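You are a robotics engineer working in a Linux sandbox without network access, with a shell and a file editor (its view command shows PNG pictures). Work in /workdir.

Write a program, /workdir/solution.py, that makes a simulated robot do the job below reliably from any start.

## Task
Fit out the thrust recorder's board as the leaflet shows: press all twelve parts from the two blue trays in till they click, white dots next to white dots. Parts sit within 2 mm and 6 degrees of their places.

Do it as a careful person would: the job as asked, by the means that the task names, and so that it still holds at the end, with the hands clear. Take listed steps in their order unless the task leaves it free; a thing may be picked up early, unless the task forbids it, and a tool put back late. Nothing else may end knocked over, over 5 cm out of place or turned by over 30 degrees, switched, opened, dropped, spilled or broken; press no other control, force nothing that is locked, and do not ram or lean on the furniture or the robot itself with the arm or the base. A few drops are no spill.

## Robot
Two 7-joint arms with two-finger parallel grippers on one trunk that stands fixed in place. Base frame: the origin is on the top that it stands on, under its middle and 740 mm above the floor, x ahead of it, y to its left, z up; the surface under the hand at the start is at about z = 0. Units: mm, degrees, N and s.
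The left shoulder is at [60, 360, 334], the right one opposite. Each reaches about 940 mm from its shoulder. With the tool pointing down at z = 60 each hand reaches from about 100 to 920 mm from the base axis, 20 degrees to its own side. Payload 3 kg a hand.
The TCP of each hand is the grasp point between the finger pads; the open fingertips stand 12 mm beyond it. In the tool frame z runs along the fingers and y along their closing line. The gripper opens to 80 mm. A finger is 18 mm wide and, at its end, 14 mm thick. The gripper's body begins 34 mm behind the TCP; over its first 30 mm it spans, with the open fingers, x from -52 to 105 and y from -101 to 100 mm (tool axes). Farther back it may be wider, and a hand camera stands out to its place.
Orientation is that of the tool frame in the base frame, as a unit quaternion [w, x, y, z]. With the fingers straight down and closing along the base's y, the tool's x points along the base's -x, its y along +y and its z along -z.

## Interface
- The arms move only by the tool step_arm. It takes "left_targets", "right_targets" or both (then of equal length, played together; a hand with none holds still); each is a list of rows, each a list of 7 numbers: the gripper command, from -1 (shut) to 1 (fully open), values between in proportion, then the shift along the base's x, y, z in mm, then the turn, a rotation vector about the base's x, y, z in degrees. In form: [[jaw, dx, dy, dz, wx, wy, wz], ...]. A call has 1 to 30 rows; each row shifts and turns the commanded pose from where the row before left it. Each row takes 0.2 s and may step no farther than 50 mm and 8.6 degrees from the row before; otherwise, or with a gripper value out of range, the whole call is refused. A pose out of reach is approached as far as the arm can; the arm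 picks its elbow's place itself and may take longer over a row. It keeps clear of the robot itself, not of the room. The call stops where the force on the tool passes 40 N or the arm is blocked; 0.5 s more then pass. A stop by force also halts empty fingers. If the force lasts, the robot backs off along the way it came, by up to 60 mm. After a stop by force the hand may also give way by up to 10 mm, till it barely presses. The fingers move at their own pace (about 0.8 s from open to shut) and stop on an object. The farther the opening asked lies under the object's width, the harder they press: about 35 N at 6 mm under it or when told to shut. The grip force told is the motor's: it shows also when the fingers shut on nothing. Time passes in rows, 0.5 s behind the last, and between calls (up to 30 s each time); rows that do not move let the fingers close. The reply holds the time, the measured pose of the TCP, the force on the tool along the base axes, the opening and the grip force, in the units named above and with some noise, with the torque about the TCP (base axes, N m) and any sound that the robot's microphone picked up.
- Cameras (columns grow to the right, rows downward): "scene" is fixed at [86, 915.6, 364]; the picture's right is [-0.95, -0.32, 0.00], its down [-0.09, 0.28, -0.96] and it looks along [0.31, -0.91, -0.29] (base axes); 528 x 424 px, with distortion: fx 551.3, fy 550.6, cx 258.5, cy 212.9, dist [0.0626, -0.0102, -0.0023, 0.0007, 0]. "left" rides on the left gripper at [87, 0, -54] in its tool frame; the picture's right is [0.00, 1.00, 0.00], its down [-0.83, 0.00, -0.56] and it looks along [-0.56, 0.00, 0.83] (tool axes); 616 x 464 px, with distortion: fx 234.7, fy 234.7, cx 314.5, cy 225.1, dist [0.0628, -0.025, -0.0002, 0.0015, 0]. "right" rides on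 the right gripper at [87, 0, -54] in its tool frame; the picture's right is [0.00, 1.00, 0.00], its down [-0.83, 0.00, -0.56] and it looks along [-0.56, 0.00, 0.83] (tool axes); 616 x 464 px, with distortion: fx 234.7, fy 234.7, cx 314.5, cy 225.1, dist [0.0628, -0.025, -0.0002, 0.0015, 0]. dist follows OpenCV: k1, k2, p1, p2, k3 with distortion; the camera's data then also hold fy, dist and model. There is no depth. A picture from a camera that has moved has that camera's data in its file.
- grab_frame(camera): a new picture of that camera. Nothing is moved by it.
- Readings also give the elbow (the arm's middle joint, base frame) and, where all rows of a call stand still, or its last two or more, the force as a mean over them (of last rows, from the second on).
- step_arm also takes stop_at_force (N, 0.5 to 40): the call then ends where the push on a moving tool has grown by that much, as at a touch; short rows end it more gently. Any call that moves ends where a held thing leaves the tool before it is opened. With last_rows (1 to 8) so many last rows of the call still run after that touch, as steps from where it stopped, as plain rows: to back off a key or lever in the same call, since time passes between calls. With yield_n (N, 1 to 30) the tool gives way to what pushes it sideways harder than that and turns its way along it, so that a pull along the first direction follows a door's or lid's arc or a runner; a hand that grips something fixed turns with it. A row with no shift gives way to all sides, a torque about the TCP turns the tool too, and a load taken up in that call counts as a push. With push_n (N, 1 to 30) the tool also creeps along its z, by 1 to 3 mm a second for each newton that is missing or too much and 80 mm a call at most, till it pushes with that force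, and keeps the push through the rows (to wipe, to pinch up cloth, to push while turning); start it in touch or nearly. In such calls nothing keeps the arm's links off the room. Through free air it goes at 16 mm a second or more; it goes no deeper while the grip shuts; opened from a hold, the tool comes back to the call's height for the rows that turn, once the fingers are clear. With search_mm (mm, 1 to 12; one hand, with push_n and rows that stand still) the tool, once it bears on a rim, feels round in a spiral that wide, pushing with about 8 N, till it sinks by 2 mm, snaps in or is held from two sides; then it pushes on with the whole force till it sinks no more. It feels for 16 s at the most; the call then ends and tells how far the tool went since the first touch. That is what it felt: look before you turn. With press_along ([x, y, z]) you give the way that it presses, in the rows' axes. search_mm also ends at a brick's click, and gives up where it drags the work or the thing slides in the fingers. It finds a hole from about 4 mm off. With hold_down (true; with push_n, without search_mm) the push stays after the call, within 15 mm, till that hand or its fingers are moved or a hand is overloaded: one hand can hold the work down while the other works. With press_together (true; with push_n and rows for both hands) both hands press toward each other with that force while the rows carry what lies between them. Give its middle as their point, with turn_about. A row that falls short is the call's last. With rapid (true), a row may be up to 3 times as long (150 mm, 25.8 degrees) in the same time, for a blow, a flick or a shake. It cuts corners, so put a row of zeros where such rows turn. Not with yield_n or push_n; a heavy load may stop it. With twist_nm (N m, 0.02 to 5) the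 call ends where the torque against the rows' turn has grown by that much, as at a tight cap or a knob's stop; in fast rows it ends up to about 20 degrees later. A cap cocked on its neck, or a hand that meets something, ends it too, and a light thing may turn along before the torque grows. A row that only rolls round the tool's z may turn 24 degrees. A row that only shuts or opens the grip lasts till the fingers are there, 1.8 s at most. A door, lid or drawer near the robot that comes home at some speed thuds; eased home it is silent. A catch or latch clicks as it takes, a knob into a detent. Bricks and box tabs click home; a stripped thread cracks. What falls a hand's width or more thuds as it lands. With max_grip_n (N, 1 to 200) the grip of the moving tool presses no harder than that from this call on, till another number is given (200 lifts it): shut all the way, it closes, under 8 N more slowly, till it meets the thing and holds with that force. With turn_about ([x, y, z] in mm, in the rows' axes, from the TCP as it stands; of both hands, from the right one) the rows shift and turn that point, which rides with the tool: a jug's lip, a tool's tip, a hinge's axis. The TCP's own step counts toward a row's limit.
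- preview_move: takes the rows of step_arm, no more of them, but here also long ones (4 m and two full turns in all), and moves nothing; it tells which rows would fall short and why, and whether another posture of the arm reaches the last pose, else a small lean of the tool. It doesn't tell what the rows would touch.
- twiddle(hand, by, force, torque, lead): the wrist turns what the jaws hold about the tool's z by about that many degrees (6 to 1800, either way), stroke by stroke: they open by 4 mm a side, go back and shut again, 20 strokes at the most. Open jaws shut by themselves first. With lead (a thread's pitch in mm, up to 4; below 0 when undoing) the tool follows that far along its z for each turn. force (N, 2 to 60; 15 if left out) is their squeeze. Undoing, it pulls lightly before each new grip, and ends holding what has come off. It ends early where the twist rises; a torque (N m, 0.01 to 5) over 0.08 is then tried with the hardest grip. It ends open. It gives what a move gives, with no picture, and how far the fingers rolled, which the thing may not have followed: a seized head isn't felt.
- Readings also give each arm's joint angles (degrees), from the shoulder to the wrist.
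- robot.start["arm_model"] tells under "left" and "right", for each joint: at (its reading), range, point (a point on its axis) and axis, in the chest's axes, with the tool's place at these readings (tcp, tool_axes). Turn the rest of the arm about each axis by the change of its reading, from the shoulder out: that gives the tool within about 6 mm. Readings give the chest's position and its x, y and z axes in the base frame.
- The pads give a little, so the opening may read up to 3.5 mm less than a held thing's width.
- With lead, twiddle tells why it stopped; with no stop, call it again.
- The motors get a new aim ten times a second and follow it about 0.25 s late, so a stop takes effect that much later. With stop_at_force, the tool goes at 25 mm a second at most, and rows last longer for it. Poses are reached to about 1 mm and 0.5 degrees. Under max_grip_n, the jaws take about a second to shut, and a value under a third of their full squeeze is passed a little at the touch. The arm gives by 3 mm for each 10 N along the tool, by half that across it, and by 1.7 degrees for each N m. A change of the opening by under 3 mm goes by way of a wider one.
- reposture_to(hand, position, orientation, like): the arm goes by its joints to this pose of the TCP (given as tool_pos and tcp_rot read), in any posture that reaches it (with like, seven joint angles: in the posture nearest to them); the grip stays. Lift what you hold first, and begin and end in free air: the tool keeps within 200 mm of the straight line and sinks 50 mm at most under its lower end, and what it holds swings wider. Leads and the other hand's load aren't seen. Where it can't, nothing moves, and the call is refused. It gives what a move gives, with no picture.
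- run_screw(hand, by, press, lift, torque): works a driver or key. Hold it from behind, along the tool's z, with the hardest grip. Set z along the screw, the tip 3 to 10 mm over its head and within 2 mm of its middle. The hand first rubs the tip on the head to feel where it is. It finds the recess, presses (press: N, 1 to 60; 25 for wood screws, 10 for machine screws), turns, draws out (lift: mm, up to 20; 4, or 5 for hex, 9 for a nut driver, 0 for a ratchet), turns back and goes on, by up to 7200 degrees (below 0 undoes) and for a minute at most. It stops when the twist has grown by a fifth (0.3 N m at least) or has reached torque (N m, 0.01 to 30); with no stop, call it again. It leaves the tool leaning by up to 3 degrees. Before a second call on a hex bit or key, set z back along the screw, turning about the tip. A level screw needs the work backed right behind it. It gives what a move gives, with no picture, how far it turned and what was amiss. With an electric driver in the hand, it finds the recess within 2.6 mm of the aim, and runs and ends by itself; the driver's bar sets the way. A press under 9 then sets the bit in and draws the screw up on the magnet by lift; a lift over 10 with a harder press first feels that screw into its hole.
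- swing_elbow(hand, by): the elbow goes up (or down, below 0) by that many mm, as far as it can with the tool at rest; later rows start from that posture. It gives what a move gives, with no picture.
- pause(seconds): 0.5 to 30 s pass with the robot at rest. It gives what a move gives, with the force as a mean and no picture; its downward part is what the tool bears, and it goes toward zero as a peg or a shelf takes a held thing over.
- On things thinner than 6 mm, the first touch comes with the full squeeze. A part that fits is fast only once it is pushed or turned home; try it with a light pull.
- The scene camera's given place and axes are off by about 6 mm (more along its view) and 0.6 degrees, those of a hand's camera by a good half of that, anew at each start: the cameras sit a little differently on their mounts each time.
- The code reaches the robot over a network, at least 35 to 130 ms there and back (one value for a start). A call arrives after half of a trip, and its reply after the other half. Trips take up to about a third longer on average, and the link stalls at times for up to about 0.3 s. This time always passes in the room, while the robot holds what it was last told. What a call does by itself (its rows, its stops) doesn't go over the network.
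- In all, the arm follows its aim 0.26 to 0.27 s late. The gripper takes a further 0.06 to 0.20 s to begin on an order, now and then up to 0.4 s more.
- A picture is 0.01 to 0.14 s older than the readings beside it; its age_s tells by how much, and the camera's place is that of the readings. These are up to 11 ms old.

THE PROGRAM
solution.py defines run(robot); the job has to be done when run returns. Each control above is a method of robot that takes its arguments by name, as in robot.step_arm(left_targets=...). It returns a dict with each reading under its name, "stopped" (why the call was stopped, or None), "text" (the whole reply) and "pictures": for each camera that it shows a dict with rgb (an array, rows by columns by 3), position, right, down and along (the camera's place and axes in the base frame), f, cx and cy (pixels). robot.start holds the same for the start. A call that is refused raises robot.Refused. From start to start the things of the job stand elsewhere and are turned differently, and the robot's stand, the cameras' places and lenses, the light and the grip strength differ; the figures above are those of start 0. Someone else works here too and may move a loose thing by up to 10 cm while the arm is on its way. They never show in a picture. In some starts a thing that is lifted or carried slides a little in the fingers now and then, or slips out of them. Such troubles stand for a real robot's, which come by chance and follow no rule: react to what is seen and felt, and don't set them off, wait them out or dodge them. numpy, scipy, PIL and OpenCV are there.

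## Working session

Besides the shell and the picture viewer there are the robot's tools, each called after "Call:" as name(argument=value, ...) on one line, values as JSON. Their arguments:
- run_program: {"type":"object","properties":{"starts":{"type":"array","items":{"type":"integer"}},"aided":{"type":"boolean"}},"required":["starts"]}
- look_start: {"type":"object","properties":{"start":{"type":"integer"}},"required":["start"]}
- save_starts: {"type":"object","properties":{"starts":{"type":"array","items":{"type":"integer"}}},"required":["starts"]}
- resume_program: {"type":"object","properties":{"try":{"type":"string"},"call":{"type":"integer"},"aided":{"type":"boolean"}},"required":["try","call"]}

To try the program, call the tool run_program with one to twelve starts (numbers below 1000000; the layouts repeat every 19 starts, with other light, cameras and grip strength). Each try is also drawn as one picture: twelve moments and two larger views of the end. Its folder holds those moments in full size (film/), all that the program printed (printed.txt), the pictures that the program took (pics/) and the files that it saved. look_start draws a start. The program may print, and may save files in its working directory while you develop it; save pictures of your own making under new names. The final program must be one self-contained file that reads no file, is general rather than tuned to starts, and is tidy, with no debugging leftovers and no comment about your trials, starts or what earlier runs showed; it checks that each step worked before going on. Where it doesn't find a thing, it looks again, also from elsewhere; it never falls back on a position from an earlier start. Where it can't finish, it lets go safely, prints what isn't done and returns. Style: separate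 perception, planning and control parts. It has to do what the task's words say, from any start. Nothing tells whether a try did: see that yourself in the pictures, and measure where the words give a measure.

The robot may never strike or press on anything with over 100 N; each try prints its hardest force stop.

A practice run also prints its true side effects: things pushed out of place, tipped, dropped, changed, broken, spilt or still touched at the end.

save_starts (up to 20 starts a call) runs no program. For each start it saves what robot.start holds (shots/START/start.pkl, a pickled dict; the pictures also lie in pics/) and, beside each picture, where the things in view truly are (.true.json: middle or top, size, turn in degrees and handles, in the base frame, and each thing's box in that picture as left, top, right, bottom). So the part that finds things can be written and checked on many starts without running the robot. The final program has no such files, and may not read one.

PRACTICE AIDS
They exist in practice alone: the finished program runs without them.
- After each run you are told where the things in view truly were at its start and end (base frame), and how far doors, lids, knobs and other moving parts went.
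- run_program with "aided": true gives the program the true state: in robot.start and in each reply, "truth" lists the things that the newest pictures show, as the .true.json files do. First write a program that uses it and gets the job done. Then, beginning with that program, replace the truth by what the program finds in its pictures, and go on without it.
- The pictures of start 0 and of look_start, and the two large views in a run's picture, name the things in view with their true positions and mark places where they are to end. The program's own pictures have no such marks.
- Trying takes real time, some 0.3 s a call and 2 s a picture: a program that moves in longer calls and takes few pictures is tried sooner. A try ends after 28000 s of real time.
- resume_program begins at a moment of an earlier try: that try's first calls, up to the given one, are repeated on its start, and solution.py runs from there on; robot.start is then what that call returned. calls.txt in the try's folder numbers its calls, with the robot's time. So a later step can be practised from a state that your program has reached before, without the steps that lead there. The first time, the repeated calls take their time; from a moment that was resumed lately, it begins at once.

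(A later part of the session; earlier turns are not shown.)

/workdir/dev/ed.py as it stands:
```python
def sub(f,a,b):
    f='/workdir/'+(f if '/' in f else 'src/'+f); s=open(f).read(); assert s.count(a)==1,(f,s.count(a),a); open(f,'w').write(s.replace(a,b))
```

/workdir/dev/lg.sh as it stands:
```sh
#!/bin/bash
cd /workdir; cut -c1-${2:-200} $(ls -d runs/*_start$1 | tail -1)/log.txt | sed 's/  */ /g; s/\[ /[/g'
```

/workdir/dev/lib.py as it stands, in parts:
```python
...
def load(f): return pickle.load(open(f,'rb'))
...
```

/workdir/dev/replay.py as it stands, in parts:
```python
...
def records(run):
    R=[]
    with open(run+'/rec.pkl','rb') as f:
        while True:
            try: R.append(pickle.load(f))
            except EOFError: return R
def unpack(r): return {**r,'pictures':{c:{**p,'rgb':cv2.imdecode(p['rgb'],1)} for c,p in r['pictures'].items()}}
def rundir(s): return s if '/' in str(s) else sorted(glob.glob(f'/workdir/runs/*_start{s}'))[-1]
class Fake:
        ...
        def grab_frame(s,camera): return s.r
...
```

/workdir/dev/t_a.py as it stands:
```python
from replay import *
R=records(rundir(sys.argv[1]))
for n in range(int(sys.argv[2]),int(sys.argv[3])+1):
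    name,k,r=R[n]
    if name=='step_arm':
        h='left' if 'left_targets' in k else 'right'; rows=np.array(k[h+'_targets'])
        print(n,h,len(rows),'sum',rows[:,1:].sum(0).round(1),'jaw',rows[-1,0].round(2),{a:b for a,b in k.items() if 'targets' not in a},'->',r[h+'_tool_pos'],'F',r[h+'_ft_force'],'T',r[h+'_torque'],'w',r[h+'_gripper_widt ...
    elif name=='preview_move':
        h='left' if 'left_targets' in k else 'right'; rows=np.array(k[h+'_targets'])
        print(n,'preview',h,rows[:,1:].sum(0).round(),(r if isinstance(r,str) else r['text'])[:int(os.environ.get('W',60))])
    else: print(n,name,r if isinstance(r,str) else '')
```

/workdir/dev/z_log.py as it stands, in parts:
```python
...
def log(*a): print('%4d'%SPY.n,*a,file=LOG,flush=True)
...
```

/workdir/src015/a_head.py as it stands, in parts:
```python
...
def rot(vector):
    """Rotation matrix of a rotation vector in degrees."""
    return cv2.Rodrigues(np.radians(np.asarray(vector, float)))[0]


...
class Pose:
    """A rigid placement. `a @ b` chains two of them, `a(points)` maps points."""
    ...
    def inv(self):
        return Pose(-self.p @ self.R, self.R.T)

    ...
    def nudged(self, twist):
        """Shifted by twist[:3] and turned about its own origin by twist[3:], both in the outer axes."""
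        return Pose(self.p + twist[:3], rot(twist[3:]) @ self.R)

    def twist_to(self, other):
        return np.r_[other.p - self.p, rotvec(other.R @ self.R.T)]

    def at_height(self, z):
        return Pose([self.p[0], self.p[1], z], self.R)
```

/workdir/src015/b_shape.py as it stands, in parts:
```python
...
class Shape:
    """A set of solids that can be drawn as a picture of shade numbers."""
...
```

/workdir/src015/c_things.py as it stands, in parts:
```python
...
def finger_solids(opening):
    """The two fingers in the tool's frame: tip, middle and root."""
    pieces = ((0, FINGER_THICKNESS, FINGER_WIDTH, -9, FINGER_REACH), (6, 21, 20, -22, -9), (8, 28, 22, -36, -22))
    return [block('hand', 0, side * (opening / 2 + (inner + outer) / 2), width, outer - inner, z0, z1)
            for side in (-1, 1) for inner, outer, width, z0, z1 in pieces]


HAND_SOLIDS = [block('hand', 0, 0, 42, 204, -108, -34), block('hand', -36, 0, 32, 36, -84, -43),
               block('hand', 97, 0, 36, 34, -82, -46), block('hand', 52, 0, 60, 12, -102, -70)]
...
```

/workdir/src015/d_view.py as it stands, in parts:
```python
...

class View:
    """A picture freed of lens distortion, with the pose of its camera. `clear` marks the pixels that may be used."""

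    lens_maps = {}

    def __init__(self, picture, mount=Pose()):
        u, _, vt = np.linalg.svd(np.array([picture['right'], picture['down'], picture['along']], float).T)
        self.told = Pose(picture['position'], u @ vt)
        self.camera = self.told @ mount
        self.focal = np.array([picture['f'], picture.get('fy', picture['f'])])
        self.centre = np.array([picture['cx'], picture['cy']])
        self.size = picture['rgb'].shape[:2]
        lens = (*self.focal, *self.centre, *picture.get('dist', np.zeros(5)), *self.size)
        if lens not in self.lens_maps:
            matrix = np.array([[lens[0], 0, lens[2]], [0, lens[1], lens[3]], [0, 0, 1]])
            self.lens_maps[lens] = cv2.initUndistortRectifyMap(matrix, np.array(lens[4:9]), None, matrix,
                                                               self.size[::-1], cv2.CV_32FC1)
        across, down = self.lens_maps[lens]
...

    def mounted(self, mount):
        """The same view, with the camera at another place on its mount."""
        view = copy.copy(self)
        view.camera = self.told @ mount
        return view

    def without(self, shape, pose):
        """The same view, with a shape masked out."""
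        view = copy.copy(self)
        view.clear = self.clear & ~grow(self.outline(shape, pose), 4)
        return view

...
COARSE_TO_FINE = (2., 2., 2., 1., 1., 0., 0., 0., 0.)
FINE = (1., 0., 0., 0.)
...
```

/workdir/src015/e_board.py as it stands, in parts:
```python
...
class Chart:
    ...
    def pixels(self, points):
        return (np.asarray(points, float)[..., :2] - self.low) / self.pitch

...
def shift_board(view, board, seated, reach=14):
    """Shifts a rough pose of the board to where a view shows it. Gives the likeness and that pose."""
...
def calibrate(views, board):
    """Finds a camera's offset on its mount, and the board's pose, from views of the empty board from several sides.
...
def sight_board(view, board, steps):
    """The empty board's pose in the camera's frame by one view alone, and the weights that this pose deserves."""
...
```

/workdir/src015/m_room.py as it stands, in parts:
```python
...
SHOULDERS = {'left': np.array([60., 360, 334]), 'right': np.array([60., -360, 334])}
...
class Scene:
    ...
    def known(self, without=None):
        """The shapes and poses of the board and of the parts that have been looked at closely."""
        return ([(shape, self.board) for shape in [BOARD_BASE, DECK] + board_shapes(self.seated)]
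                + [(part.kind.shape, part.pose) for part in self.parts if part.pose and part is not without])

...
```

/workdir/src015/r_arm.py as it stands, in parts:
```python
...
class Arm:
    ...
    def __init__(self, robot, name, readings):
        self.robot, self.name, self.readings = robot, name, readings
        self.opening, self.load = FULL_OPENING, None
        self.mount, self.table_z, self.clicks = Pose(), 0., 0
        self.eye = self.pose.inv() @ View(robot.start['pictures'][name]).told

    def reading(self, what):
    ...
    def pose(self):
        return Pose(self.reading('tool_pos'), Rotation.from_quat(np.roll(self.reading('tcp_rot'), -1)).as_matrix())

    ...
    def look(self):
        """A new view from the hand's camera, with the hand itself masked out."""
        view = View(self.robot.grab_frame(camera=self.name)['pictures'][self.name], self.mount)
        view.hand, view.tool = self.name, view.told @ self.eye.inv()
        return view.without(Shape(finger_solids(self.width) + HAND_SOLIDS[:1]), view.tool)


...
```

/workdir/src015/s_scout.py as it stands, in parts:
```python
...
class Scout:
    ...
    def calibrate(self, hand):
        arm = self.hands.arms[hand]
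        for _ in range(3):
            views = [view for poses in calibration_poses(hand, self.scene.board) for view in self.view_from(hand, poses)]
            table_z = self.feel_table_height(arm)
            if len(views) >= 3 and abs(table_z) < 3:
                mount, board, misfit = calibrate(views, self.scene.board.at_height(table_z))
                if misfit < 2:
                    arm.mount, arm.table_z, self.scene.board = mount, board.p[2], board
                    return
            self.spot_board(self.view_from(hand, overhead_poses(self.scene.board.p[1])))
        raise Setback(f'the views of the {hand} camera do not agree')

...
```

```bash
cd /workdir/dev; ./lg.sh 7 230 | awk '/===== CPU/,/===== RELAY/' | grep -v "pv \|follow_board" | head -40; ./lg.sh 7 230 | awk '/===== POWER/,/===== MENU/' | grep -v "pv \|follow_board" | head -60
```

```text
 488 ===== CPU t=769 cpu=158
 491 recognise 1v processor [472.1 -73. 12.4] y96 up[0. -0. 1.] low6.0 s1.6 m0.33 TRUE d[0.1 -0. 6.4] dyaw -0 tilt 0 
 494 recognise 2v processor [472.2 -72.8 7.5] y95 up[-0. -0. 1.] low1.0 s1.8 m0.43 TRUE d[0.2 0.2 1.5] dyaw -1 tilt 0 
 495 pick right [472.2 -72.8 18.2] y5 t0 in part [0. 0. 17.7] open 48 cost 1.8
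 499 refit 3v [0. -0.1 0.4 -0.2] s4.8 TRUE d[0.2 0.1 1.4] dyaw -1 tilt 0 
 504 ease_in short -0.0 off [-0.4 0.8 0. ] F [0.5 -0.5 0.2] 
 506 grip w 43.0/44.0 F [0.4 0.2 -1.1] 
 512 fit_grip [-2.9 0.6 0. -0. -0.3 -0.2] marks [0, -125] TRUE d[-2.4 -0.7 0.1] dyaw 0 tilt 1 
 515 fit_grip [-2.2 0.3 -0. -0. -0.3 -0.3] marks [0, -213] TRUE d[-4.8 -0.8 0.2] dyaw 1 tilt 1 
 530 press False c0.8 h0.2 [350.8 2.4 37.6] y-176 t1 5.7/-1 4.7/0 3.5/-0 2.5/1 1.1/-0 0.8/3 0.8/6 0.7/8 0.7/11 0.6/14 0.2/16 0.2/18 0.2/22 0.7/4 side [1. -1.] F [-1. -1.] 
 534 fit_grip [-1.9 -0.2 -0. -0. -0.1 -0. ] marks [0, -206] TRUE d[-6.7 -0.3 0.7] dyaw 1 tilt 1 
 551 press False c0.5 h0.5 [352.6 2.2 37.6] y-176 t1 7.9/-0 6.7/-1 4.8/1 4.0/-0 2.8/-1 1.6/-0 0.3/2 0.3/4 0.2/6 0.1/10 0.1/11 0.5/17 0.5/19 0.7/7 side [1. -1.8] F [-2. 2.] 
 555 fit_grip [-1.4 0.1 -0. -0.1 -0.5 -0.2] marks [0, -216] TRUE d[-8.2 -0.8 0.2] dyaw 1 tilt 1 
 570 press False c0.6 h0.2 [352.5 2.4 37.6] y-177 t2 6.3/-0 5.1/-1 4.2/-0 3.2/0 1.8/1 0.7/1 0.6/4 0.5/5 0.5/9 0.4/13 0.4/14 0.2/19 0.3/5 side [1. -1.3] F [1. 3.] 
 574 fit_grip [-3. -0.4 -0. -0.1 -0.3 -0.3] marks [0, -183] TRUE d[-10.5 -1.1 0.1] dyaw 2 tilt 2 
 577 fit_grip [-1.5 -0.6 -0. -0.1 0. -0.2] marks [0, -131] TRUE d[-12.6 0.3 -0.2] dyaw 1 tilt 2 
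 592 press False c0.5 h-0.3 [359.8 1.6 37.9] y-177 t2 7.0/1 5.8/0 4.7/0 2.7/-0 1.8/-0 0.7/0 0.6/2 0.5/6 0.4/8 0.4/11 0.3/15 0.3/19 -0.3/23 -0.1/7 side [0.7 -0.9] F [-4. 3.] 
 596 fit_grip [-1. -0.5 0. -0. 0. 0.1] marks [0, -133] TRUE d[-13.5 0.3 0. ] dyaw 1 tilt 0 
 615 press False c-0.1 h-0.3 [359.6 -0.3 37.9] y-177 t2 5.9/-1 4.9/0 4.7/3 3.1/2 1.9/1 0.1/1 0.1/1 -0.1/8 -0.1/7 -0.2/12 -0.2/14 -0.2/17 -0.3/19 -0.1/5 side [0.6 -1.4] F [-0. -1.] 
 620 fit_grip [-1.5 -0.4 -0. -0. 0. -0.1] marks [0, -109] TRUE d[-15.2 1.3 0.1] dyaw 1 tilt 0 
 637 press False c-0.1 h-0.2 [360.8 1.8 37.8] y-177 t2 7.5/0 6.1/-1 5.0/-1 3.8/1 2.6/-0 1.2/1 -0.0/0 -0.1/7 -0.2/9 -0.3/15 -0.2/18 -0.2/17 -0.2/21 -0.1/9 side [-0.2 -0.4] F [-3. 2.] 
 642 fit_grip [-1.7 -0.2 0. -0. 0.1 -0.3] marks [0, -47] TRUE d[-16.3 1.2 -0.3] dyaw 2 tilt 0 
 661 press False c-0.2 h-0.5 [359.8 0.2 38. ] y-177 t2 6.8/-0 5.9/0 4.3/0 3.2/0 2.2/0 1.3/-0 -0.2/2 -0.2/4 -0.3/9 -0.3/11 -0.5/14 -0.5/18 -0.5/23 -0.3/5 side [0.7 -1.9] F [-2. 2.] 
 665 fit_grip [-1.2 -0.2 0. -0. 0.1 -0.1] marks [0, 9] TRUE d[-17.8 1.7 -0. ] dyaw 1 tilt 0 
 685 press False c-2.2 h-2.5 [367. 0.3 37.9] y-177 t2 7.2/0 6.1/-1 4.6/-1 3.5/-0 2.4/1 1.6/1 -0.1/0 -1.5/0 -2.0/2 -2.2/6 -2.2/8 -2.3/11 -2.3/14 -2.3/17 -2.5/23 -2.2/5 side [1.2 -1.1] F [-1. 1.] 
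 687 !!! SETBACK in seat the processor does not go in
 691 fit_grip [-1. 3.7 0. -0.2 0.4 -1.6] marks [0, 44] TRUE d[-15.4 11.6 -0.7] dyaw 3 tilt 1 
 693 stop row 7 (right hand): TOUCH
 695 put_down [210. -2. 7.] 
 697 make_safe done 
 719 note_all leaflet [518. -63. 0.] trays [[365.0, -315.0], [366.0, 193.0]]
 rela[220, -454] knob[244, -390] ampl[240, -283] ampl[499, 222] proc[226, -16] knob[250, 84] disp[174, 194] rela[205, -460]? knob[241, 0]? knob[230, -394]? knob[236, 80]? rela[235, -448]? proc[247, -3]? disp[162, 171]? disp[1
 719 ===== CPU t=1071 cpu=195
 722 recognise 1v processor [227. -14.4 8.8] y-135 up[-0. -0. 1.] low2.4 s5.2 m0.34 TRUE d[1. -1.4 2.8] dyaw -1 tilt 0 
 725 recognise 2v processor [227. -14.5 6.4] y-135 up[-0. -0. 1.] low-0.0 s4.3 m0.35 TRUE d[1. -1.5 0.4] dyaw -1 tilt 0 
 726 pick left [227. -14.5 17.8] y-135 t0 in part [0. 0. 17.7] open 27 cost 0.0
 730 refit 3v [-0. 0.1 -0. 0.2] s4.5 TRUE d[0.9 -1.4 0.5] dyaw -1 tilt 0 
 735 ease_in short 0.0 off [0.3 0.5 -0. ] F [0.4 0.6 1. ] 
 737 grip w 17.9/19.0 F [-0.2 -0.3 0.4] 
 741 fit_grip [-1.1 -1. -0. -0. -0. 0. ] marks [526, -46] TRUE d[1.3 -1.3 -0.2] dyaw -0 tilt 2 
1014 ===== POWER t=1502 cpu=259
1017 recognise 1v terminal plug [498.5 225.9 7.2] y-167 up[-0. -1. -0.] low1.3 s5.1 m0.27 TRUE d[1.5 -1.1 1.2] dyaw -1 tilt 90 
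1020 recognise 2v terminal plug [498.4 226. 5.9] y-166 up[-0. -1. -0.] low0.1 s3.0 m0.29 TRUE d[1.4 -1. -0.1] dyaw -0 tilt 90 
1021 pick left [496.1 225.4 14.8] y14 t15 in part [2.3 -8.8 9.9] open 28 cost 5.2
1025 refit 3v [0.1 -0.2 0.2 -0. ] s3.2 TRUE d[1.4 -1.2 0.2] dyaw -0 tilt 90 
1031 ease_in short -0.1 off [0.4 0.2 -0. ] F [-0.2 -0.4 0.4] 
1033 grip w 18.8/19.8 F [-0.3 -0.5 0. ] 
1038 fit_grip [-0.8 -1. 0. 0. 0. 0.1] marks [1008, 0] TRUE d[1. -1.2 0.7] dyaw -0 tilt 90 
1040 stop row 7 (left hand): TOUCH
1042 put_down [370. 137. 10.] 
1042 ===== POWER t=1550 cpu=268
1045 recognise 1v terminal plug [371.8 138.4 10.8] y94 up[-0. -1. -0.] low5.0 s5.3 m0.26 TRUE d[0.8 -0.6 0.8] dyaw 0 tilt 90 
1048 recognise 2v terminal plug [371.8 138.3 10.2] y94 up[-0. -1. -0.] low4.4 s4.4 m0.25 TRUE d[0.8 -0.7 0.2] dyaw 0 tilt 90 
1052 pick right [379.1 138.9 16.9] y-176 t0 in part [0. -6.9 2.5] open 29 cost 0.0
1057 refit 1v [-0.6 1. 0. 0.1] s4.4 TRUE d[0.1 0.3 0.1] dyaw 1 tilt 90 
1062 ease_in short 0.2 off [-0.8 0.3 -0.2] F [-1. 0.6 -0.5] 
1064 grip w 19.7/21.0 F [-0.5 0.2 -0.9] 
1065 hand_over [400. 0. 140.] [400. 17.7 157.7] y-90 t45
1068 fit_grip [-2. 0. -0. -0.1 0.2 -0.3] marks [1244, 0] TRUE d[0.6 1.8 0.5] dyaw 1 tilt 45 
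1078 fit_offered [1. 5.4 -0.9 4.5 1.1 -0. ] facing 0 
1084 ease_in short -1.0 off [-0.3 -0.1 1. ] F [0.1 -0.1 0. ] 
1086 grip w 19.7/21.0 F [-1.3 0.1 0.3] 
1097 fit_grip [0.3 -0.8 0. 0. 0.4 -0. ] marks [279, -717] TRUE d[5.8 -0.7 4.8] dyaw 0 tilt 4 
1109 press False c5.3 h5.0 [312.9 -143.6 43.7] y-176 t1 6.5/-0 5.6/0 5.3/3 5.2/5 5.1/6 5.0/9 4.9/12 4.9/14 5.0/15 5.2/4 side [1.2 2.6] F [-0. -1.] 
1113 fit_grip [0.1 -0.1 0. 0. 0.5 -0.1] marks [245, -641] TRUE d[6.7 -0.4 4.4] dyaw 0 tilt 5 
1126 press False c5.6 h4.8 [313.1 -143.8 43.5] y-176 t1 6.6/1 5.6/0 5.6/3 5.3/5 5.2/8 5.1/10 5.0/14 5.0/15 4.8/18 4.8/20 5.2/4 side [1.4 1.7] F [-2. -2.] 
1130 fit_grip [0.1 0. 0. 0. 0.6 -0. ] marks [216, -718] TRUE d[5.9 -0.5 5.2] dyaw 1 tilt 5 
1146 press False c5.5 h4.8 [311.5 -143.9 43.5] y-176 t2 6.8/-0 5.6/1 5.5/3 5.0/5 4.9/8 4.9/9 4.8/10 4.7/18 4.9/18 4.8/20 5.1/5 side [0.9 0.8] F [-1. -1.] 
1151 fit_grip [0.1 -0. 0. 0. 0.5 0. ] marks [224, -791] TRUE d[5.7 0. 4.7] dyaw 1 tilt 5 
1164 press False c5.1 h4.7 [314.7 -143.7 43.6] y-176 t2 6.7/1 6.1/0 5.1/3 5.1/5 5.0/7 4.8/12 4.8/15 4.8/14 4.7/19 5.0/5 side [0.1 2.2] F [-6. -3.] 
1168 fit_grip [0.1 -0. 0. 0. 0.6 0. ] marks [211, -725] TRUE d[6.9 -0.2 4.5] dyaw -0 tilt 6 
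1185 press False c5.1 h4.8 [313.7 -145.2 43.5] y-176 t3 6.0/-0 5.4/1 5.2/2 5.1/4 4.8/6 4.8/10 4.6/12 4.6/14 4.5/19 4.8/18 4.8/20 5.1/3 side [-0.2 2.5] F [-3. -0.] 
1190 fit_grip [0.1 0.1 0. 0.1 0.7 -0. ] marks [268, -817] TRUE d[6.9 -0.1 4.7] dyaw 0 tilt 7 
1204 press False c5.4 h5.0 [313.6 -142.6 43.5] y-176 t3 6.8/-1 5.8/0 5.4/3 5.4/4 5.3/8 5.2/8 5.0/11 5.0/14 5.3/5 side [1.1 0.8] F [-1. -2.] 
1208 fit_grip [0.1 -0. 0. 0. 0.7 0. ] marks [276, -773] TRUE d[6.9 -0.6 4.2] dyaw -0 tilt 7 
1224 press False c5.3 h4.6 [310.8 -144. 43.4] y-176 t4 7.1/-0 6.6/-0 5.5/1 5.3/5 5.2/7 5.0/10 5.0/13 4.7/16 4.7/19 4.6/19 5.0/8 side [2.3 2.4] F [-1. -2.] 
1229 fit_grip [0.1 0. 0. 0. 0.6 -0. ] marks [231, -749] TRUE d[6.4 -0.6 4.4] dyaw -0 tilt 8 
1241 press False c8.2 h7.7 [317.1 -143.7 43.5] y-176 t5 8.7/2 8.2/6 8.2/8 8.0/11 7.7/13 7.7/7 side [1. -0.5] F [-3. -8.] 
1242 !!! SETBACK in seat the terminal plug does not go in
1246 fit_grip [-3.6 -0.1 0. -0. -0.3 0.1] marks [127, -608] TRUE d[2.1 1.1 0.7] dyaw -0 tilt 7 
1248 stop row 7 (left hand): TOUCH
1250 put_down [230. -83. 10.] 
1252 make_safe done 
1272 note_all leaflet [518. -65. 0.] trays [[366.0, 193.0], [365.0, -314.0]]
 ampl[242, -72] knob[445, 82] knob[372, 82]? knob[316, 82]? knob[331, 82]? (8s)
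1272 ===== POWER t=1858 cpu=302
1276 recognise 1v terminal plug [239.7 -73.6 5.6] y-41 up[-0. -1. -0.] low-0.2 s5.3 m0.28 TRUE d[-0.3 0.4 -0.4] dyaw 0 tilt 90 
1279 recognise 2v terminal plug [239.8 -73.8 6.6] y-41 up[-0. -1. -0.] low0.8 s3.2 m0.31 TRUE d[-0.2 0.2 0.6] dyaw 0 tilt 90 (4s)
1347 pick left [241.5 -71.8 13.1] y-131 t0 in part [0. -6.9 12.5] open 29 cost 0.5
1351 refit 1v [0.6 -0.9 -0. -0.1] s3.0 TRUE d[0.4 -0.7 0.2] dyaw 0 tilt 90 
1354 ease_in short -0.1 off [-0.5 -1.3 0.1] F [0.6 0.8 0.5] 
1356 grip w 20.1/21.0 F [-0.3 -0.6 0.6] 
1361 fit_grip [-1.3 -1. 0. 0. 0.1 -0.1] marks [2121, -157] TRUE d[0.4 -1.1 -0.4] dyaw -1 tilt 90 
1363 stop row 7 (left hand): TOUCH
1365 put_down [230. -63. 6.] 
1365 ===== POWER t=1931 cpu=312
1368 recognise 1v terminal plug [232.7 -64.1 5.4] y-40 up[-0. -1. -0.] low-0.4 s5.3 m0.28 TRUE d[0.7 -1.1 -0.6] dyaw -0 tilt 90 
1371 recognise 2v terminal plug [232.7 -64.1 6.1] y-40 up[-0. -1. -0.] low0.3 s3.0 m0.30 TRUE d[0.7 -1.1 0.1] dyaw -0 tilt 90 
1376 pick right [228. -69.8 12.9] y50 t0 in part [0. -6.9 2.5] open 29 cost 0.0
1380 refit 1v [-0.4 1.5 0. 0. ] s3.6 TRUE d[0.3 0.3 0. ] dyaw -0 tilt 90 
```

```bash
cd /workdir/dev; cat pics.py; CROP=60,300,190,440 SC=1.5 python3 pics.py 7 512 1068 1075 1078 1097 1113; python3 t_a.py 7 1068 1098 | cut -c1-170
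```

```text
from replay import *
R=records(rundir(sys.argv[1]))
crop=[int(v) for v in os.environ.get('CROP','0,464,0,616').split(',')]; sc=float(os.environ.get('SC',.7)); ims=[]
for n in sys.argv[2:]:
    k=int(n)
    while R[k][0]!='grab_frame': k-=1
    im=list(unpack(R[k][2])['pictures'].values())[0]['rgb'][crop[0]:crop[1],crop[2]:crop[3]][::-1,::-1,::-1]
    im=cv2.resize(im,None,fx=sc,fy=sc,interpolation=cv2.INTER_CUBIC if sc>1 else cv2.INTER_AREA); cv2.putText(im,str(k),(3,14),0,.5,(255,255,255),1); ims.append(im)
tile(ims,min(len(ims),max(1,1700//ims[0].shape[1])))
1068 grab_frame 
1069 left 2 sum [0. 0. 0. 0. 0. 0.] jaw -0.22 {} -> [430.0, 300.4, 469.0] F [-0.1, -0.5, -0.1] T [0.01, 0.0, 0.0] w 31.8 J  
1070 preview left [ -28. -203. -233.  -30.  -29.  -90.] every row is in reach
1071 left 19 sum [ -28.3 -203.3 -233.3  -29.5  -28.5  -89.7] jaw -0.22 {} -> [401.3, 96.1, 235.5] F [-0.1, 0.3, -0.5] T [-0.02, 0.0, 0.0] w 31.8 J  
1072 grab_frame 
1073 preview left [  0. -59.   4.   0.  -0.  -0.] every row is in reach
1074 left 4 sum [  0.3 -59.1   4.1   0.2  -0.   -0.1] jaw -0.22 {} -> [403.1, 37.1, 241.0] F [-0.1, -0.4, 0.4] T [-0.02, -0.01, 0.0] w 31.8 J  
1075 grab_frame 
1076 preview left [ -2.  -3. -67.   0.  -0.  -0.] every row is in reach
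1077 left 4 sum [ -1.6  -2.6 -67.1   0.2  -0.   -0.1] jaw -0.22 {} -> [400.4, 34.2, 173.7] F [0.6, 0.6, 0.9] T [0.01, 0.0, -0.02] w 31.8 J  
1078 grab_frame 
1079 left 3 sum [ 2.5 -6.1 -8.8  4.6  1.2  0.3] jaw -0.22 {} -> [403.6, 27.9, 165.0] F [-0.2, -0.6, 1.1] T [-0.02, -0.04, 0.0] w 31.8 J  
1080 left 5 sum [-0.7  0.2 -0.1  0.   0.  -0.1] jaw -0.22 {} -> [401.8, 28.3, 164.7] F [0.0, 0.9, -0.2] T [0.0, 0.03, 0.01] w 31.8 J  
1081 left 5 sum [ 1.1 -0.2  0.2  0.1  0.1 -0.2] jaw -0.22 {} -> [403.1, 28.4, 164.5] F [0.2, 0.8, 0.1] T [0.01, 0.02, 0.0] w 31.8 J  
1082 left 5 sum [-0.2 -0.3  0.4 -0.2 -0.4  0.3] jaw -0.22 {} -> [403.4, 28.7, 164.6] F [0.4, 0.3, -0.4] T [0.0, 0.0, 0.0] w 31.8 J  
1083 left 5 sum [-0.5 -0.6  0.3  0.   0.  -0.1] jaw -0.22 {} -> [402.9, 27.9, 165.0] F [0.5, 0.5, -0.6] T [0.0, 0.0, -0.02] w 31.8 J  
1084 left 3 sum [-0.1 -5.2 -6.   0.   0.   0. ] jaw -0.22 {'stop_at_force': 3.0} -> [402.7, 22.0, 158.3] F [0.1, -0.1, 0.0] T [-0.01, 0.01, -0.02] w 31.8 J  
1085 left 2 sum [0. 0. 0. 0. 0. 0.] jaw -1.0 {} -> [402.3, 21.9, 158.3] F [-1.2, 0.1, -0.6] T [-0.03, 0.02, -0.02] w 19.7 J  
1086 left 2 sum [0. 0. 0. 0. 0. 0.] jaw -1.0 {} -> [402.3, 21.9, 158.3] F [-1.3, 0.1, 0.3] T [0.0, 0.04, -0.01] w 19.7 J  
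1087 right 2 sum [0. 0. 0. 0. 0. 0.] jaw -0.18 {} -> [401.9, -3.1, 146.7] F [0.3, 0.3, 0.5] T [-0.02, 0.03, -0.01] w 32.9 J  
1088 right 6 sum [ -0.  -49.4  49.6   0.    0.    0. ] jaw -0.18 {} -> [401.3, -52.5, 197.4] F [-0.1, 0.2, 0.3] T [0.03, 0.02, 0.02] w 32.9 J  
1089 left 1 sum [0. 0. 0. 0. 0. 0.] jaw -1.0 {} -> [402.7, 21.9, 158.3] F [0.0, 0.4, -0.2] T [0.02, 0.0, 0.0] w 19.7 J  
1090 preview right [  29. -354.  273.  -30.   28.  -90.] every row is in reach
1091 right 19 sum [  28.8 -353.6  272.7  -29.5   27.5  -89.6] jaw -0.18 {} -> [428.9, -404.4, 468.1] F [-0.2, -1.0, -0.6] T [0.02, 0.0, -0.01] w 32.9 J  
1092 preview left [ -90. -165.  -88.   26.  -26.  -86.] left hand would fall short: row 14, 15, 16 (row 14: joint 1,
1093 preview left [ -90. -165.  -88.   26.  -26.  -86.] left hand would fall short: row 15, 16, 17, 18 (row 15: join
1094 preview left [ -90. -165.  -88.   26.  -26.  -86.] every row is in reach
1095 left 30 sum [ -90.  -164.9  -88.4   26.2  -26.4  -86.3] jaw -1.0 {} -> [313.4, -141.8, 69.7] F [-0.5, -0.5, -0.4] T [-0.01, -0.03, 0.01] w 19.9 J  
1096 left 1 sum [0. 0. 0. 0. 0. 0.] jaw -1.0 {} -> [313.5, -141.8, 70.0] F [-0.6, 0.0, 0.6] T [-0.01, 0.01, -0.04] w 19.9 J  
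1097 grab_frame 
1098 left 3 sum [ -0.6  -1.8 -18.3   0.3   0.6  -0.3] jaw -1.0 {} -> [312.4, -143.6, 51.8] F [-0.7, 0.9, -0.4] T [0.0, 0.0, -0.01] w 19.9 J  
```

View /workdir/dev/v.png

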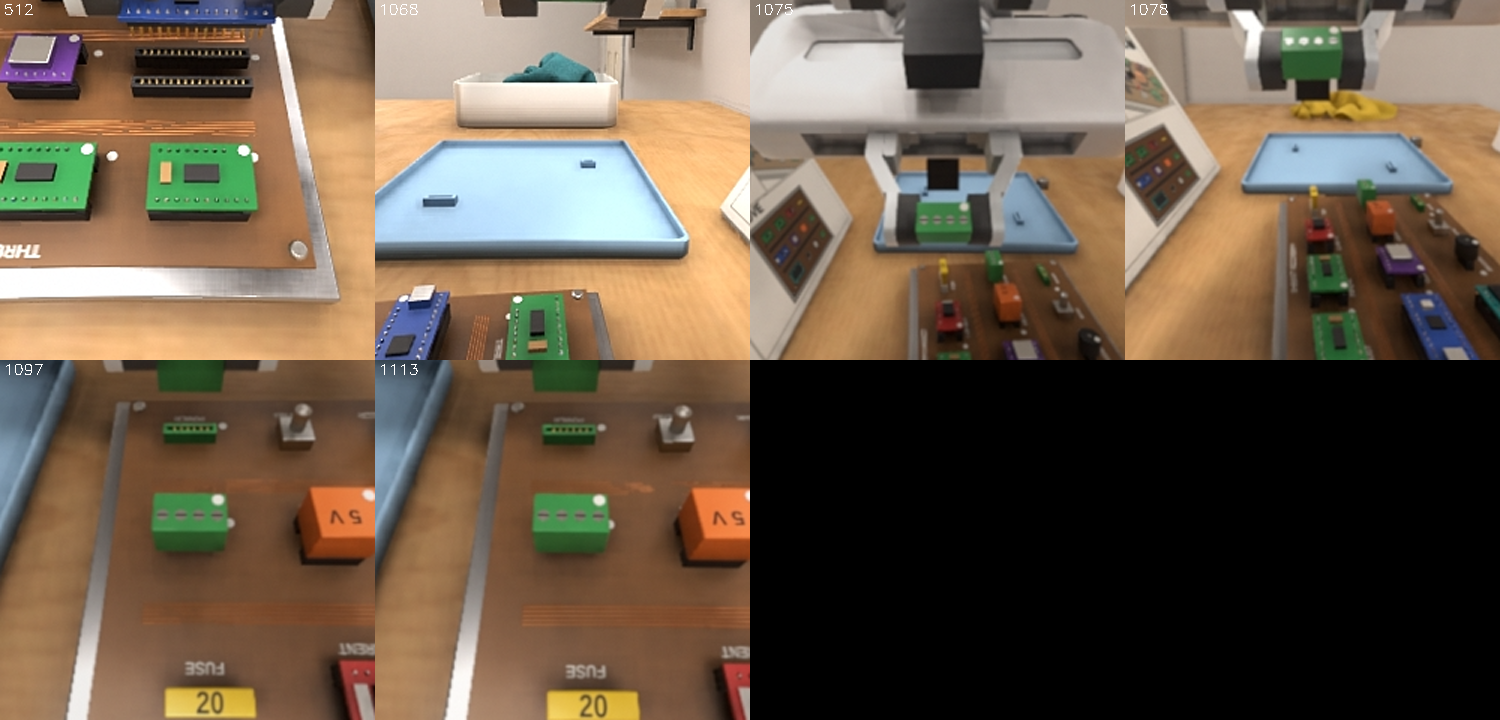

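```bash
cd /workdir; grep -h "SETBACK" runs/015_start*/log.txt | cut -c6-110 | sed 's/\[.*//' | sort | uniq -c | sort -rn; grep -h "heard" runs/015_start*/log.txt | cut -c6-90 | sort | uniq -c; cat src/b_shape.py src/e_board.py dev/ed.py
```

```text
     24 !!! SETBACK in unwind the right hand did not get where it was sent (out of reach)
     23 !!! SETBACK in advance there is no way to take the amplifier
     10 !!! SETBACK in put_down there is no room to put the fuse down
     10 !!! SETBACK in put_down there is no room to put the clock module down
      8 !!! SETBACK in advance there is no way to take the clock module
      3 !!! SETBACK in unwind the left hand did not get where it was sent (out of reach)
      3 !!! SETBACK in fit giving up on TORQUE
      2 !!! SETBACK in pick the fingers met something above the amplifier
      2 !!! SETBACK in grip the right hand did not get a proper hold of the buzzer
      2 !!! SETBACK in grip the right hand did not get a proper hold of the amplifier
      2 !!! SETBACK in fit giving up on CLOCK
      1 !!! SETBACK in seat the terminal plug does not go in
      1 !!! SETBACK in seat the processor does not go in
      1 !!! SETBACK in seat the buzzer does not go in
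      1 !!! SETBACK in pick there is no way for the left hand to 
      1 !!! SETBACK in pick the right hand did not get where it was sent (out of reach)
      1 !!! SETBACK in pick the fingers met something above the processor
      1 !!! SETBACK in pick the fingers met something above the buzzer
      1 !!! SETBACK in fit giving up on THRUST
      1 !!! SETBACK in fit giving up on FUSE
      1 !!! SETBACK in fit giving up on DISPLAY
      1 !!! SETBACK in fit giving up on BUZZER
      1 !!! SETBACK in find the right hand did not get where it was sent (out of reach)
      1 !!! SETBACK in confirm the fuse is no longer where it was
      1 !!! SETBACK in confirm the buzzer is no longer where it was
      1 !!! SETBACK in check_seated the current module is not seen in its socket
     40    heard: snap


# ======================================================================================================================
# The things: shapes of the parts, the board and the hands
# ======================================================================================================================

class Solid:
    """A convex piece of a shape. Each face is (corners, normal, shade); faces of one shade share their colour."""

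    def __init__(self, material, faces):
        self.faces = [(np.array(c, float), np.array(n, float), (material, shade)) for c, n, shade in faces]
        corners = np.vstack([face[0] for face in self.faces])
        self.low, self.high = corners.min(0), corners.max(0)

    def mark(self, material, corners, normal):
        """Paints a flat patch on one of the faces."""
        self.faces.append((np.array(corners, float), np.array(normal, float), (material, 'mark')))
        return self

    def shifted(self, shift):
        moved = copy.copy(self)
        moved.faces = [(corners + shift, normal, shade) for corners, normal, shade in self.faces]
        moved.low, moved.high = self.low + shift, self.high + shift
        return moved


def rectangle(centre, a, b):
    return [np.add(centre, i * np.asarray(a) + j * np.asarray(b)) for i, j in ((-1, -1), (1, -1), (1, 1), (-1, 1))]


def circle(x, y, z, radius, count=12):
    turn = np.arange(count) * 2 * np.pi / count
    radius *= 1 + 3.3 / count ** 2
    return np.c_[x + radius * np.cos(turn), y + radius * np.sin(turn), np.full(count, float(z))]


def block(material, x, y, length, width, z0, z1, plain=False):
    centre, half = np.array([x, y, (z0 + z1) / 2]), np.diag([length, width, z1 - z0]) / 2
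    return Solid(material, [(rectangle(centre + sign * half[k], half[k - 1], half[k - 2]), sign * np.eye(3)[k],
                             '' if plain else '-+'[sign > 0] + 'xyz'[k]) for k in range(3) for sign in (-1, 1)])


def drum(material, x, y, radius, z0, z1, count=16):
    low, high = circle(x, y, z0, radius, count), circle(x, y, z1, radius, count)
    faces = [([low[k - 1], low[k], high[k], high[k - 1]], unit(low[k - 1] + low[k] - 2 * low.mean(0)), f'side{k // 2}')
             for k in range(count)]
    return Solid(material, faces + [(low, -Z, '-z'), (high, Z, '+z')])


class Shape:
    """A set of solids that can be drawn as a picture of shade numbers."""

    def __init__(self, solids):
        self.solids = solids
        faces = [(k, *face) for k, solid in enumerate(solids) for face in solid.faces]
        self.shades = sorted({face[3] for face in faces})
        self.materials = [shade[0] for shade in self.shades]
        self.corners = np.vstack([face[1] for face in faces])
        ends = np.cumsum([len(face[1]) for face in faces])
        self.spans = list(zip(np.r_[0, ends[:-1]], ends))
        self.solid_of = np.array([face[0] for face in faces])
        self.normals = np.array([face[2] for face in faces])
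        self.offsets = np.array([face[1][0] @ face[2] for face in faces])
        self.shade_of = [self.shades.index(face[3]) + 1 for face in faces]
        self.low = np.array([solid.low for solid in solids])
        self.high = np.array([solid.high for solid in solids])
        self.bounds = np.array([self.low.min(0), self.high.max(0)])
        self.box = np.array(list(itertools.product(*self.bounds.T)))
        self.middle = self.bounds.mean(0)

    def faces_toward(self, eye):
        """The faces that an eye at this place sees from the front, the farthest first."""
        level = np.maximum(abs(self.low[:, 2] - eye[2]), abs(self.high[:, 2] - eye[2]))
        gap = np.linalg.norm(np.maximum(0, np.maximum(self.low - eye, eye - self.high))[:, :2], axis=1)
        rank = np.argsort(np.lexsort((-gap, -level.round(1))))
        front = np.flatnonzero(self.normals @ eye > self.offsets)
        return front[np.argsort(rank[self.solid_of[front]], kind='stable')]

    def draw(self, pixels, eye, size, fine=1):
        """Shade numbers (0 for nothing) on a canvas `fine` times as fine as the pixels that the corners fall on."""
        canvas = np.zeros((size[0] * fine, size[1] * fine), np.uint8)
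        points = np.round(((pixels + .5) * fine - .5) * 16).astype(np.int32)
        for face in self.faces_toward(eye):
            start, end = self.spans[face]
            cv2.fillConvexPoly(canvas, points[start:end], self.shade_of[face], cv2.LINE_8, 4)
        return canvas


# ======================================================================================================================
# Perception: the board, and each camera's true place on its hand
# ======================================================================================================================

class Chart:
    """A level rectangle of the room as a picture: columns grow along x and rows along y."""

    def __init__(self, low, high, pitch):
        self.low, self.pitch = np.array(low[:2], float), pitch
        self.size = tuple(np.ceil((np.array(high[:2]) - self.low) / pitch).astype(int)[::-1])

    def places(self, pixels, z=0.):
        flat = np.asarray(pixels, float) * self.pitch + self.low
        return np.concatenate([flat, np.full(flat.shape[:-1] + (1,), float(z))], axis=-1)

    def pixels(self, points):
        return (np.asarray(points, float)[..., :2] - self.low) / self.pitch

    def grid(self, z):
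        return self.places(np.dstack(np.mgrid[:self.size[0], :self.size[1]][::-1]), z)

    def lay_out(self, views, z):
        """The views projected on a level, each place from the nearest camera that sees it; and where that is any."""
        grid = self.grid(z)
        image, nearest = np.zeros(self.size + (3,), np.float32), np.full(self.size, np.inf)
        for view in views:
            distance = np.where(view.sees(grid), np.linalg.norm(grid - view.camera.p, axis=2), np.inf)
            source = blur(view.rgb, max(.3, .4 * self.pitch * view.focal[0] / view.camera.p[2]))
            warped = cv2.remap(source, view.project(grid).astype(np.float32), None, cv2.INTER_LINEAR)
            image[distance < nearest] = warped[distance < nearest]
            nearest = np.minimum(nearest, distance)
        return image, np.isfinite(nearest)


def contrast(image, known, sigma):
    """How much each pixel differs from its surroundings, whatever the light."""
    weight = known.astype(np.float32)[..., None]
    level = np.log(image + .1)
    return weight * np.clip(level - blur(level * weight, sigma) / np.maximum(blur(weight, sigma), 1e-3), -.8, .8)


def best_match(image, pattern):
    """Where a pattern fits a picture best: the likeness, from -1 to 1, and the pixel of the pattern's first corner."""
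    _, product, _, (x, y) = cv2.minMaxLoc(cv2.matchTemplate(image, pattern, cv2.TM_CCORR))
    under = image[y:y + pattern.shape[0], x:x + pattern.shape[1]][pattern.any(axis=2)]
    return product / max(norm(under) * norm(pattern), 1e-6), np.array([x, y])


def board_shapes(seated):
    """What is to be seen of the board: the shape of each socket, or of the part in it, in the board's frame."""
    return [socket.fitted if socket in seated else socket.shape for socket in SOCKETS]


def paint_board(project, eye, size, seated):
    """The board in its plain colours, and the pixels that it covers."""
    image, known = np.zeros(size + (3,), np.float32), np.zeros(size, bool)
    for shape in [DECK] + sorted(board_shapes(seated), key=lambda shape: -norm(shape.middle - eye)):
        canvas = shape.draw(project(shape.corners), eye, size)
        colours = np.array([PAINTS[material].colour for material in shape.materials])
        image[canvas > 0] = colours[canvas[canvas > 0] - 1]
        known |= canvas > 0
    return image, known


def search_board(view, seated):
    """Looks for the board, turned any way, in a view from above. Gives its likeness and its rough pose."""
    chart = Chart(view.camera.p - 340, view.camera.p + 340, 2.)
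    scene = contrast(*chart.lay_out([view], SOCKET_Z), 5.)
    sheet = Chart([-130, -130], [130, 130], .5)
    image, known = (cv2.resize(layer.astype(np.float32), None, fx=.25, fy=.25, interpolation=cv2.INTER_AREA)
                    for layer in paint_board(sheet.pixels, 1e4 * Z, sheet.size, seated))
    pattern = blur(contrast(image, known > .99, 5.), .8)
    middle = np.array([64.625, 64.625])
    found = []
    for yaw in range(0, 360, 4):
        turned = cv2.warpAffine(pattern, cv2.getRotationMatrix2D(tuple(middle), -yaw, 1), pattern.shape[:2])
        likeness, corner = best_match(scene, turned)
        found.append((likeness, Pose(chart.places(corner + middle), rot(Z * yaw))))
    best = max(found, key=first)[1]
    rival = max((one for one in found if norm(best.twist_to(one[1])[3:]) > 30), key=first)[1]
    return max((track_board(view, pose, seated) for pose in (best, rival)), key=first)


def shift_board(view, board, seated, reach=14):
    """Shifts a rough pose of the board to where a view shows it. Gives the likeness and that pose."""
    image, known = paint_board(lambda points: view.project(board(points)), board.inv()(view.camera.p), view.size, seated)
    known &= view.clear
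    if known.sum() < 2000:
        return 0., board
    x, y, width, height = cv2.boundingRect(known.astype(np.uint8))
    pattern = blur(contrast(image, known, 8.), 1.)[y:y + height, x:x + width]
    scene = np.pad(contrast(view.rgb, view.clear & grow(known, 3), 8.), ((reach, reach), (reach, reach), (0, 0)))
    likeness, corner = best_match(scene[y:y + height + 2 * reach, x:x + width + 2 * reach], pattern)
    middle = np.argwhere(known).mean(0)[::-1]
    return likeness, board.shifted(view.on_level(middle + corner - reach, DECK_Z) - view.on_level(middle, DECK_Z))


def track_board(view, board, seated):
    """As shift_board, and turns the pose too for as long as the likeness grows."""
    best = shift_board(view, board, seated)
    for step in (1.2, -1.2):
        for _ in range(5):
            turned = shift_board(view, Pose(best[1].p, rot(Z * step) @ best[1].R), seated)
            if turned[0] <= best[0]:
                break
            best = turned
    return best


def board_patches(view, board, seated):
    """A patch for each socket in view; its neighbours are kept out of it."""
    shapes = board_shapes(seated)
    outlines = [grow(view.outline(shape, board), 2) for shape in shapes]
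    layers = np.sum(outlines, axis=0)
    patches = [Patch(view, shape, board, 8, layers > outline) for shape, outline in zip(shapes, outlines)
               if view.depth(board(shape.box)).min() > 20]
    return [patch for patch in patches if patch.usable]


def fit_board(view, board, seated, steps=COARSE_TO_FINE):
    """The exact pose of the board in a view, given a close one; and the patches that it rests on."""
    patches = board_patches(view, board, seated)
    return align(patches, board, np.array([3, 3, .1, .1, .1, 2]), steps), patches


def calibrate(views, board):
    """Finds a camera's offset on its mount, and the board's pose, from views of the empty board from several sides.

    The board's height must be known. Gives the mount, the board's pose and how badly the views disagree (about 1).
    """
    def likeness(depth):
        return sum(shift_board(view.mounted(Pose(depth * Z)), board, ())[0] for view in views[:3])

    mount, level = Pose(max(range(-12, 13, 3), key=likeness) * Z), board
    for steps in (COARSE_TO_FINE[1:-2], FINE):
        sights = [sight_board(view.mounted(mount), board, steps) for view in views]

        def misfit(values):
            offset, pose = Pose().nudged(values[:6]), level.nudged(values[6:])
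            gaps = [pose.twist_to(view.told @ offset @ seen) @ root for view, (seen, root) in zip(views, sights)]
            return np.r_[np.concatenate(gaps), values / np.array([4, 4, 6, .6, .6, .6, 20, 20, .1, .1, .1, 5])]

        solution = least_squares(misfit, np.zeros(12), loss='soft_l1', f_scale=2.)
        mount, board = Pose().nudged(solution.x[:6]), level.nudged(solution.x[6:])
    return mount, board, float(np.sqrt(np.mean(solution.fun ** 2)))


def sight_board(view, board, steps):
    """The empty board's pose in the camera's frame by one view alone, and the weights that this pose deserves."""
    pose = track_board(view, board, ())[1] if len(steps) > len(FINE) else board
    patches = board_patches(view, pose, ())
    pose = align(patches, pose, np.array([6, 6, 6, 2, 2, 2]), steps)
    weight = sum((patch.equations(pose)[0] for patch in patches), 1e-3 * np.eye(6))
    doubt = np.linalg.inv(weight) + np.diag([.12] * 3 + [.08] * 3) ** 2
    return view.camera.inv() @ pose, np.linalg.cholesky(np.linalg.inv(doubt))
def sub(f,a,b):
    f='/workdir/'+(f if '/' in f else 'src/'+f); s=open(f).read(); assert s.count(a)==1,(f,s.count(a),a); open(f,'w').write(s.replace(a,b))
```

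```bash
cd /workdir/dev; rm -f dump/8.pkl; python3 - <<'E'
from ed import sub
sub('d_view.py','''class View:
    """A picture freed of lens distortion, with the pose of its camera. `clear` marks the pixels that may be used."""

    lens_maps = {}

    def __init__(self, picture, mount=Pose()):
        u, _, vt = np.linalg.svd(np.array([picture['right'], picture['down'], picture['along']], float).T)
        self.told = Pose(picture['position'], u @ vt)
        self.camera = self.told @ mount
''','''def camera_of(picture):
    u, _, vt = np.linalg.svd(np.array([picture['right'], picture['down'], picture['along']], float).T)
    return Pose(picture['position'], u @ vt)


class View:
    """A hand's picture freed of lens distortion. `eye` is the camera's pose on the tool, `clear` the usable pixels."""

    lens_maps = {}

    def __init__(self, picture, hand, tool, eye):
        self.hand, self.tool, self.camera = hand, tool, tool @ eye
''')
sub('d_view.py','''    def mounted(self, mount):
        """The same view, with the camera at another place on its mount."""
        view = copy.copy(self)
        view.camera = self.told @ mount
''','''    def mounted(self, eye):
        """The same view, with the camera at another place on the tool."""
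        view = copy.copy(self)
        view.camera = self.tool @ eye
''')
sub('e_board.py','''def calibrate(views, board):
    """Finds a camera's offset on its mount, and the board's pose, from views of the empty board from several sides.

    The board's height must be known. Gives the mount, the board's pose and how badly the views disagree (about 1).
    """
    def likeness(depth):
        return sum(shift_board(view.mounted(Pose(depth * Z)), board, ())[0] for view in views[:3])

    mount, level = Pose(max(range(-12, 13, 3), key=likeness) * Z), board
    for steps in (COARSE_TO_FINE[1:-2], FINE):
        sights = [sight_board(view.mounted(mount), board, steps) for view in views]
''','''def calibrate(views, told, board):
    """Finds a camera's true pose on the tool, given the told one, from views of the empty board from several sides.

    The board's height must be known. Gives that pose, the board's and how badly the views disagree (about 1).
    """
    def likeness(depth):
        return sum(shift_board(view.mounted(told @ Pose(depth * Z)), board, ())[0] for view in views[:3])

    eye, level = told @ Pose(max(range(-12, 13, 3), key=likeness) * Z), board
    for steps in (COARSE_TO_FINE[1:-2], FINE):
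        sights = [sight_board(view.mounted(eye), board, steps) for view in views]
''')
sub('e_board.py','''            offset, pose = Pose().nudged(values[:6]), level.nudged(values[6:])
            gaps = [pose.twist_to(view.told @ offset @ seen) @ root for view, (seen, root) in zip(views, sights)]''',
'''            camera, pose = told @ Pose().nudged(values[:6]), level.nudged(values[6:])
            gaps = [pose.twist_to(view.tool @ camera @ seen) @ root for view, (seen, root) in zip(views, sights)]''')
sub('e_board.py','''        mount, board = Pose().nudged(solution.x[:6]), level.nudged(solution.x[6:])
    return mount, board,''','''        eye, board = told @ Pose().nudged(solution.x[:6]), level.nudged(solution.x[6:])
    return eye, board,''')
sub('r_arm.py','''        self.mount, self.table_z, self.clicks = Pose(), 0., 0
        self.eye = self.pose.inv() @ View(robot.start['pictures'][name]).told
''','''        self.table_z, self.clicks = 0., 0
        self.eye = self.pose.inv() @ camera_of(robot.start['pictures'][name])
''')
sub('r_arm.py','''        """A new view from the hand's camera, with the hand itself masked out."""
        view = View(self.robot.grab_frame(camera=self.name)['pictures'][self.name], self.mount)
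        view.hand, view.tool = self.name, view.told @ self.eye.inv()
''','''        """A new view from the hand's camera, placed by the tool's own reading, with the hand itself masked out."""
        view = View(self.robot.grab_frame(camera=self.name)['pictures'][self.name], self.name, self.pose, self.eye)
''')
sub('s_scout.py','''                mount, board, misfit = calibrate(views, self.scene.board.at_height(table_z))
                if misfit < 2:
                    arm.mount, arm.table_z, self.scene.board = mount, board.p[2], board''','''                eye, board, misfit = calibrate(views, arm.eye, self.scene.board.at_height(table_z))
                if misfit < 2:
                    arm.eye, arm.table_z, self.scene.board = eye, board.p[2], board''')
E
cat > old.py <<'E'
"""views of an old record under the present code: calibrates anew"""
from replay import *
import re
class Rec:
    def __init__(s,run):
        s.dir=rundir(run); s.R=records(s.dir); st=s.R[0][2]
        s.eye={h:s.tool(h,0).inv()@camera_of(st['pictures'][h]) for h in SHOULDERS}; s.told=dict(s.eye); s.board={}
        f=f'{s.dir}/eyes.pkl'
        if os.path.exists(f):
            for h,(a,b,c,d) in load(f).items(): s.eye[h]=Pose(a,b); s.board[h]=Pose(c,d)
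            return
        for l in open(s.dir+'/log.txt'):
            if ' calibrate ' in l:
                a=[np.array(x.split(),float) for x in re.findall(r'\[([^\]]*)\]',l)]; n=int(l.split()[0]); cnt=int(l.split()[2])
                ns=[k for k in range(n) if s.R[k][0]=='grab_frame'][-cnt:]; V=[s.view(k) for k in ns]; h=V[0].hand
                s.eye[h],s.board[h],m=calibrate(V,s.eye[h],Pose(a[2],rot(Z*float(l.split(']')[-1].split()[0]))))
                print(h,'eye',s.eye[h].p,'board',s.board[h].p,'misfit %.2f'%m,'true',[t['centre'] for t in V[0].truth if 'board' in t['name']])
        pickle.dump({h:(s.eye[h].p,s.eye[h].R,s.board[h].p,s.board[h].R) for h in s.board},open(f,'wb'))
    def rd(s,n):
        while s.R[n][0] not in('step_arm','start','reposture_to') or isinstance(s.R[n][2],str): n-=1
        return s.R[n][2]
    def tool(s,h,n): r=s.rd(n); return Pose(r[f'{h}_tool_pos'],Rotation.from_quat(np.roll(r[f'{h}_tcp_rot'],-1)).as_matrix())
    def view(s,n):
        while s.R[n][0]!='grab_frame': n-=1
        h=s.R[n][1]['camera']; v=View(unpack(s.R[n][2])['pictures'][h],h,s.tool(h,n),s.eye[h]); v.truth=s.R[n][2].get('truth'); v.width=s.rd(n)[f'{h}_gripper_width']; v.n=n
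        return v.without(Shape(finger_solids(v.width)+HAND_SOLIDS[:1]),v.tool)
E
cat > t_h.py <<'E'
from old import *
for s in sys.argv[1:]: print(s); Rec(s)
E
export OMP_NUM_THREADS=1; (python3 t_h.py 7 1 9 2 > a.log &) ; python3 t_h.py 8 3 5; sleep 20; cat a.log
```

```text
8
right eye [ 90.51   3.17 -57.41] board [362.05 -73.02   0.26] misfit 1.11 true [[362.0, -73.0, 18.0]]
left eye [ 86.56   2.6  -54.91] board [362.15 -73.     0.17] misfit 1.35 true [[362.0, -73.0, 18.0]]
3
right eye [ 88.77   0.97 -54.46] board [338.06 -72.44   0.23] misfit 1.44 true [[338.0, -72.0, 18.0]]
left eye [ 86.76   2.36 -51.88] board [338.08 -72.53   0.03] misfit 1.09 true [[338.0, -72.0, 18.0]]
5
right eye [ 90.97   4.55 -53.44] board [ 377.71 -158.8     0.2 ] misfit 1.18 true [[378.0, -159.0, 18.0]]
left eye [ 83.82  -3.42 -55.59] board [ 377.64 -158.88    0.33] misfit 1.10 true [[378.0, -159.0, 18.0]]
```

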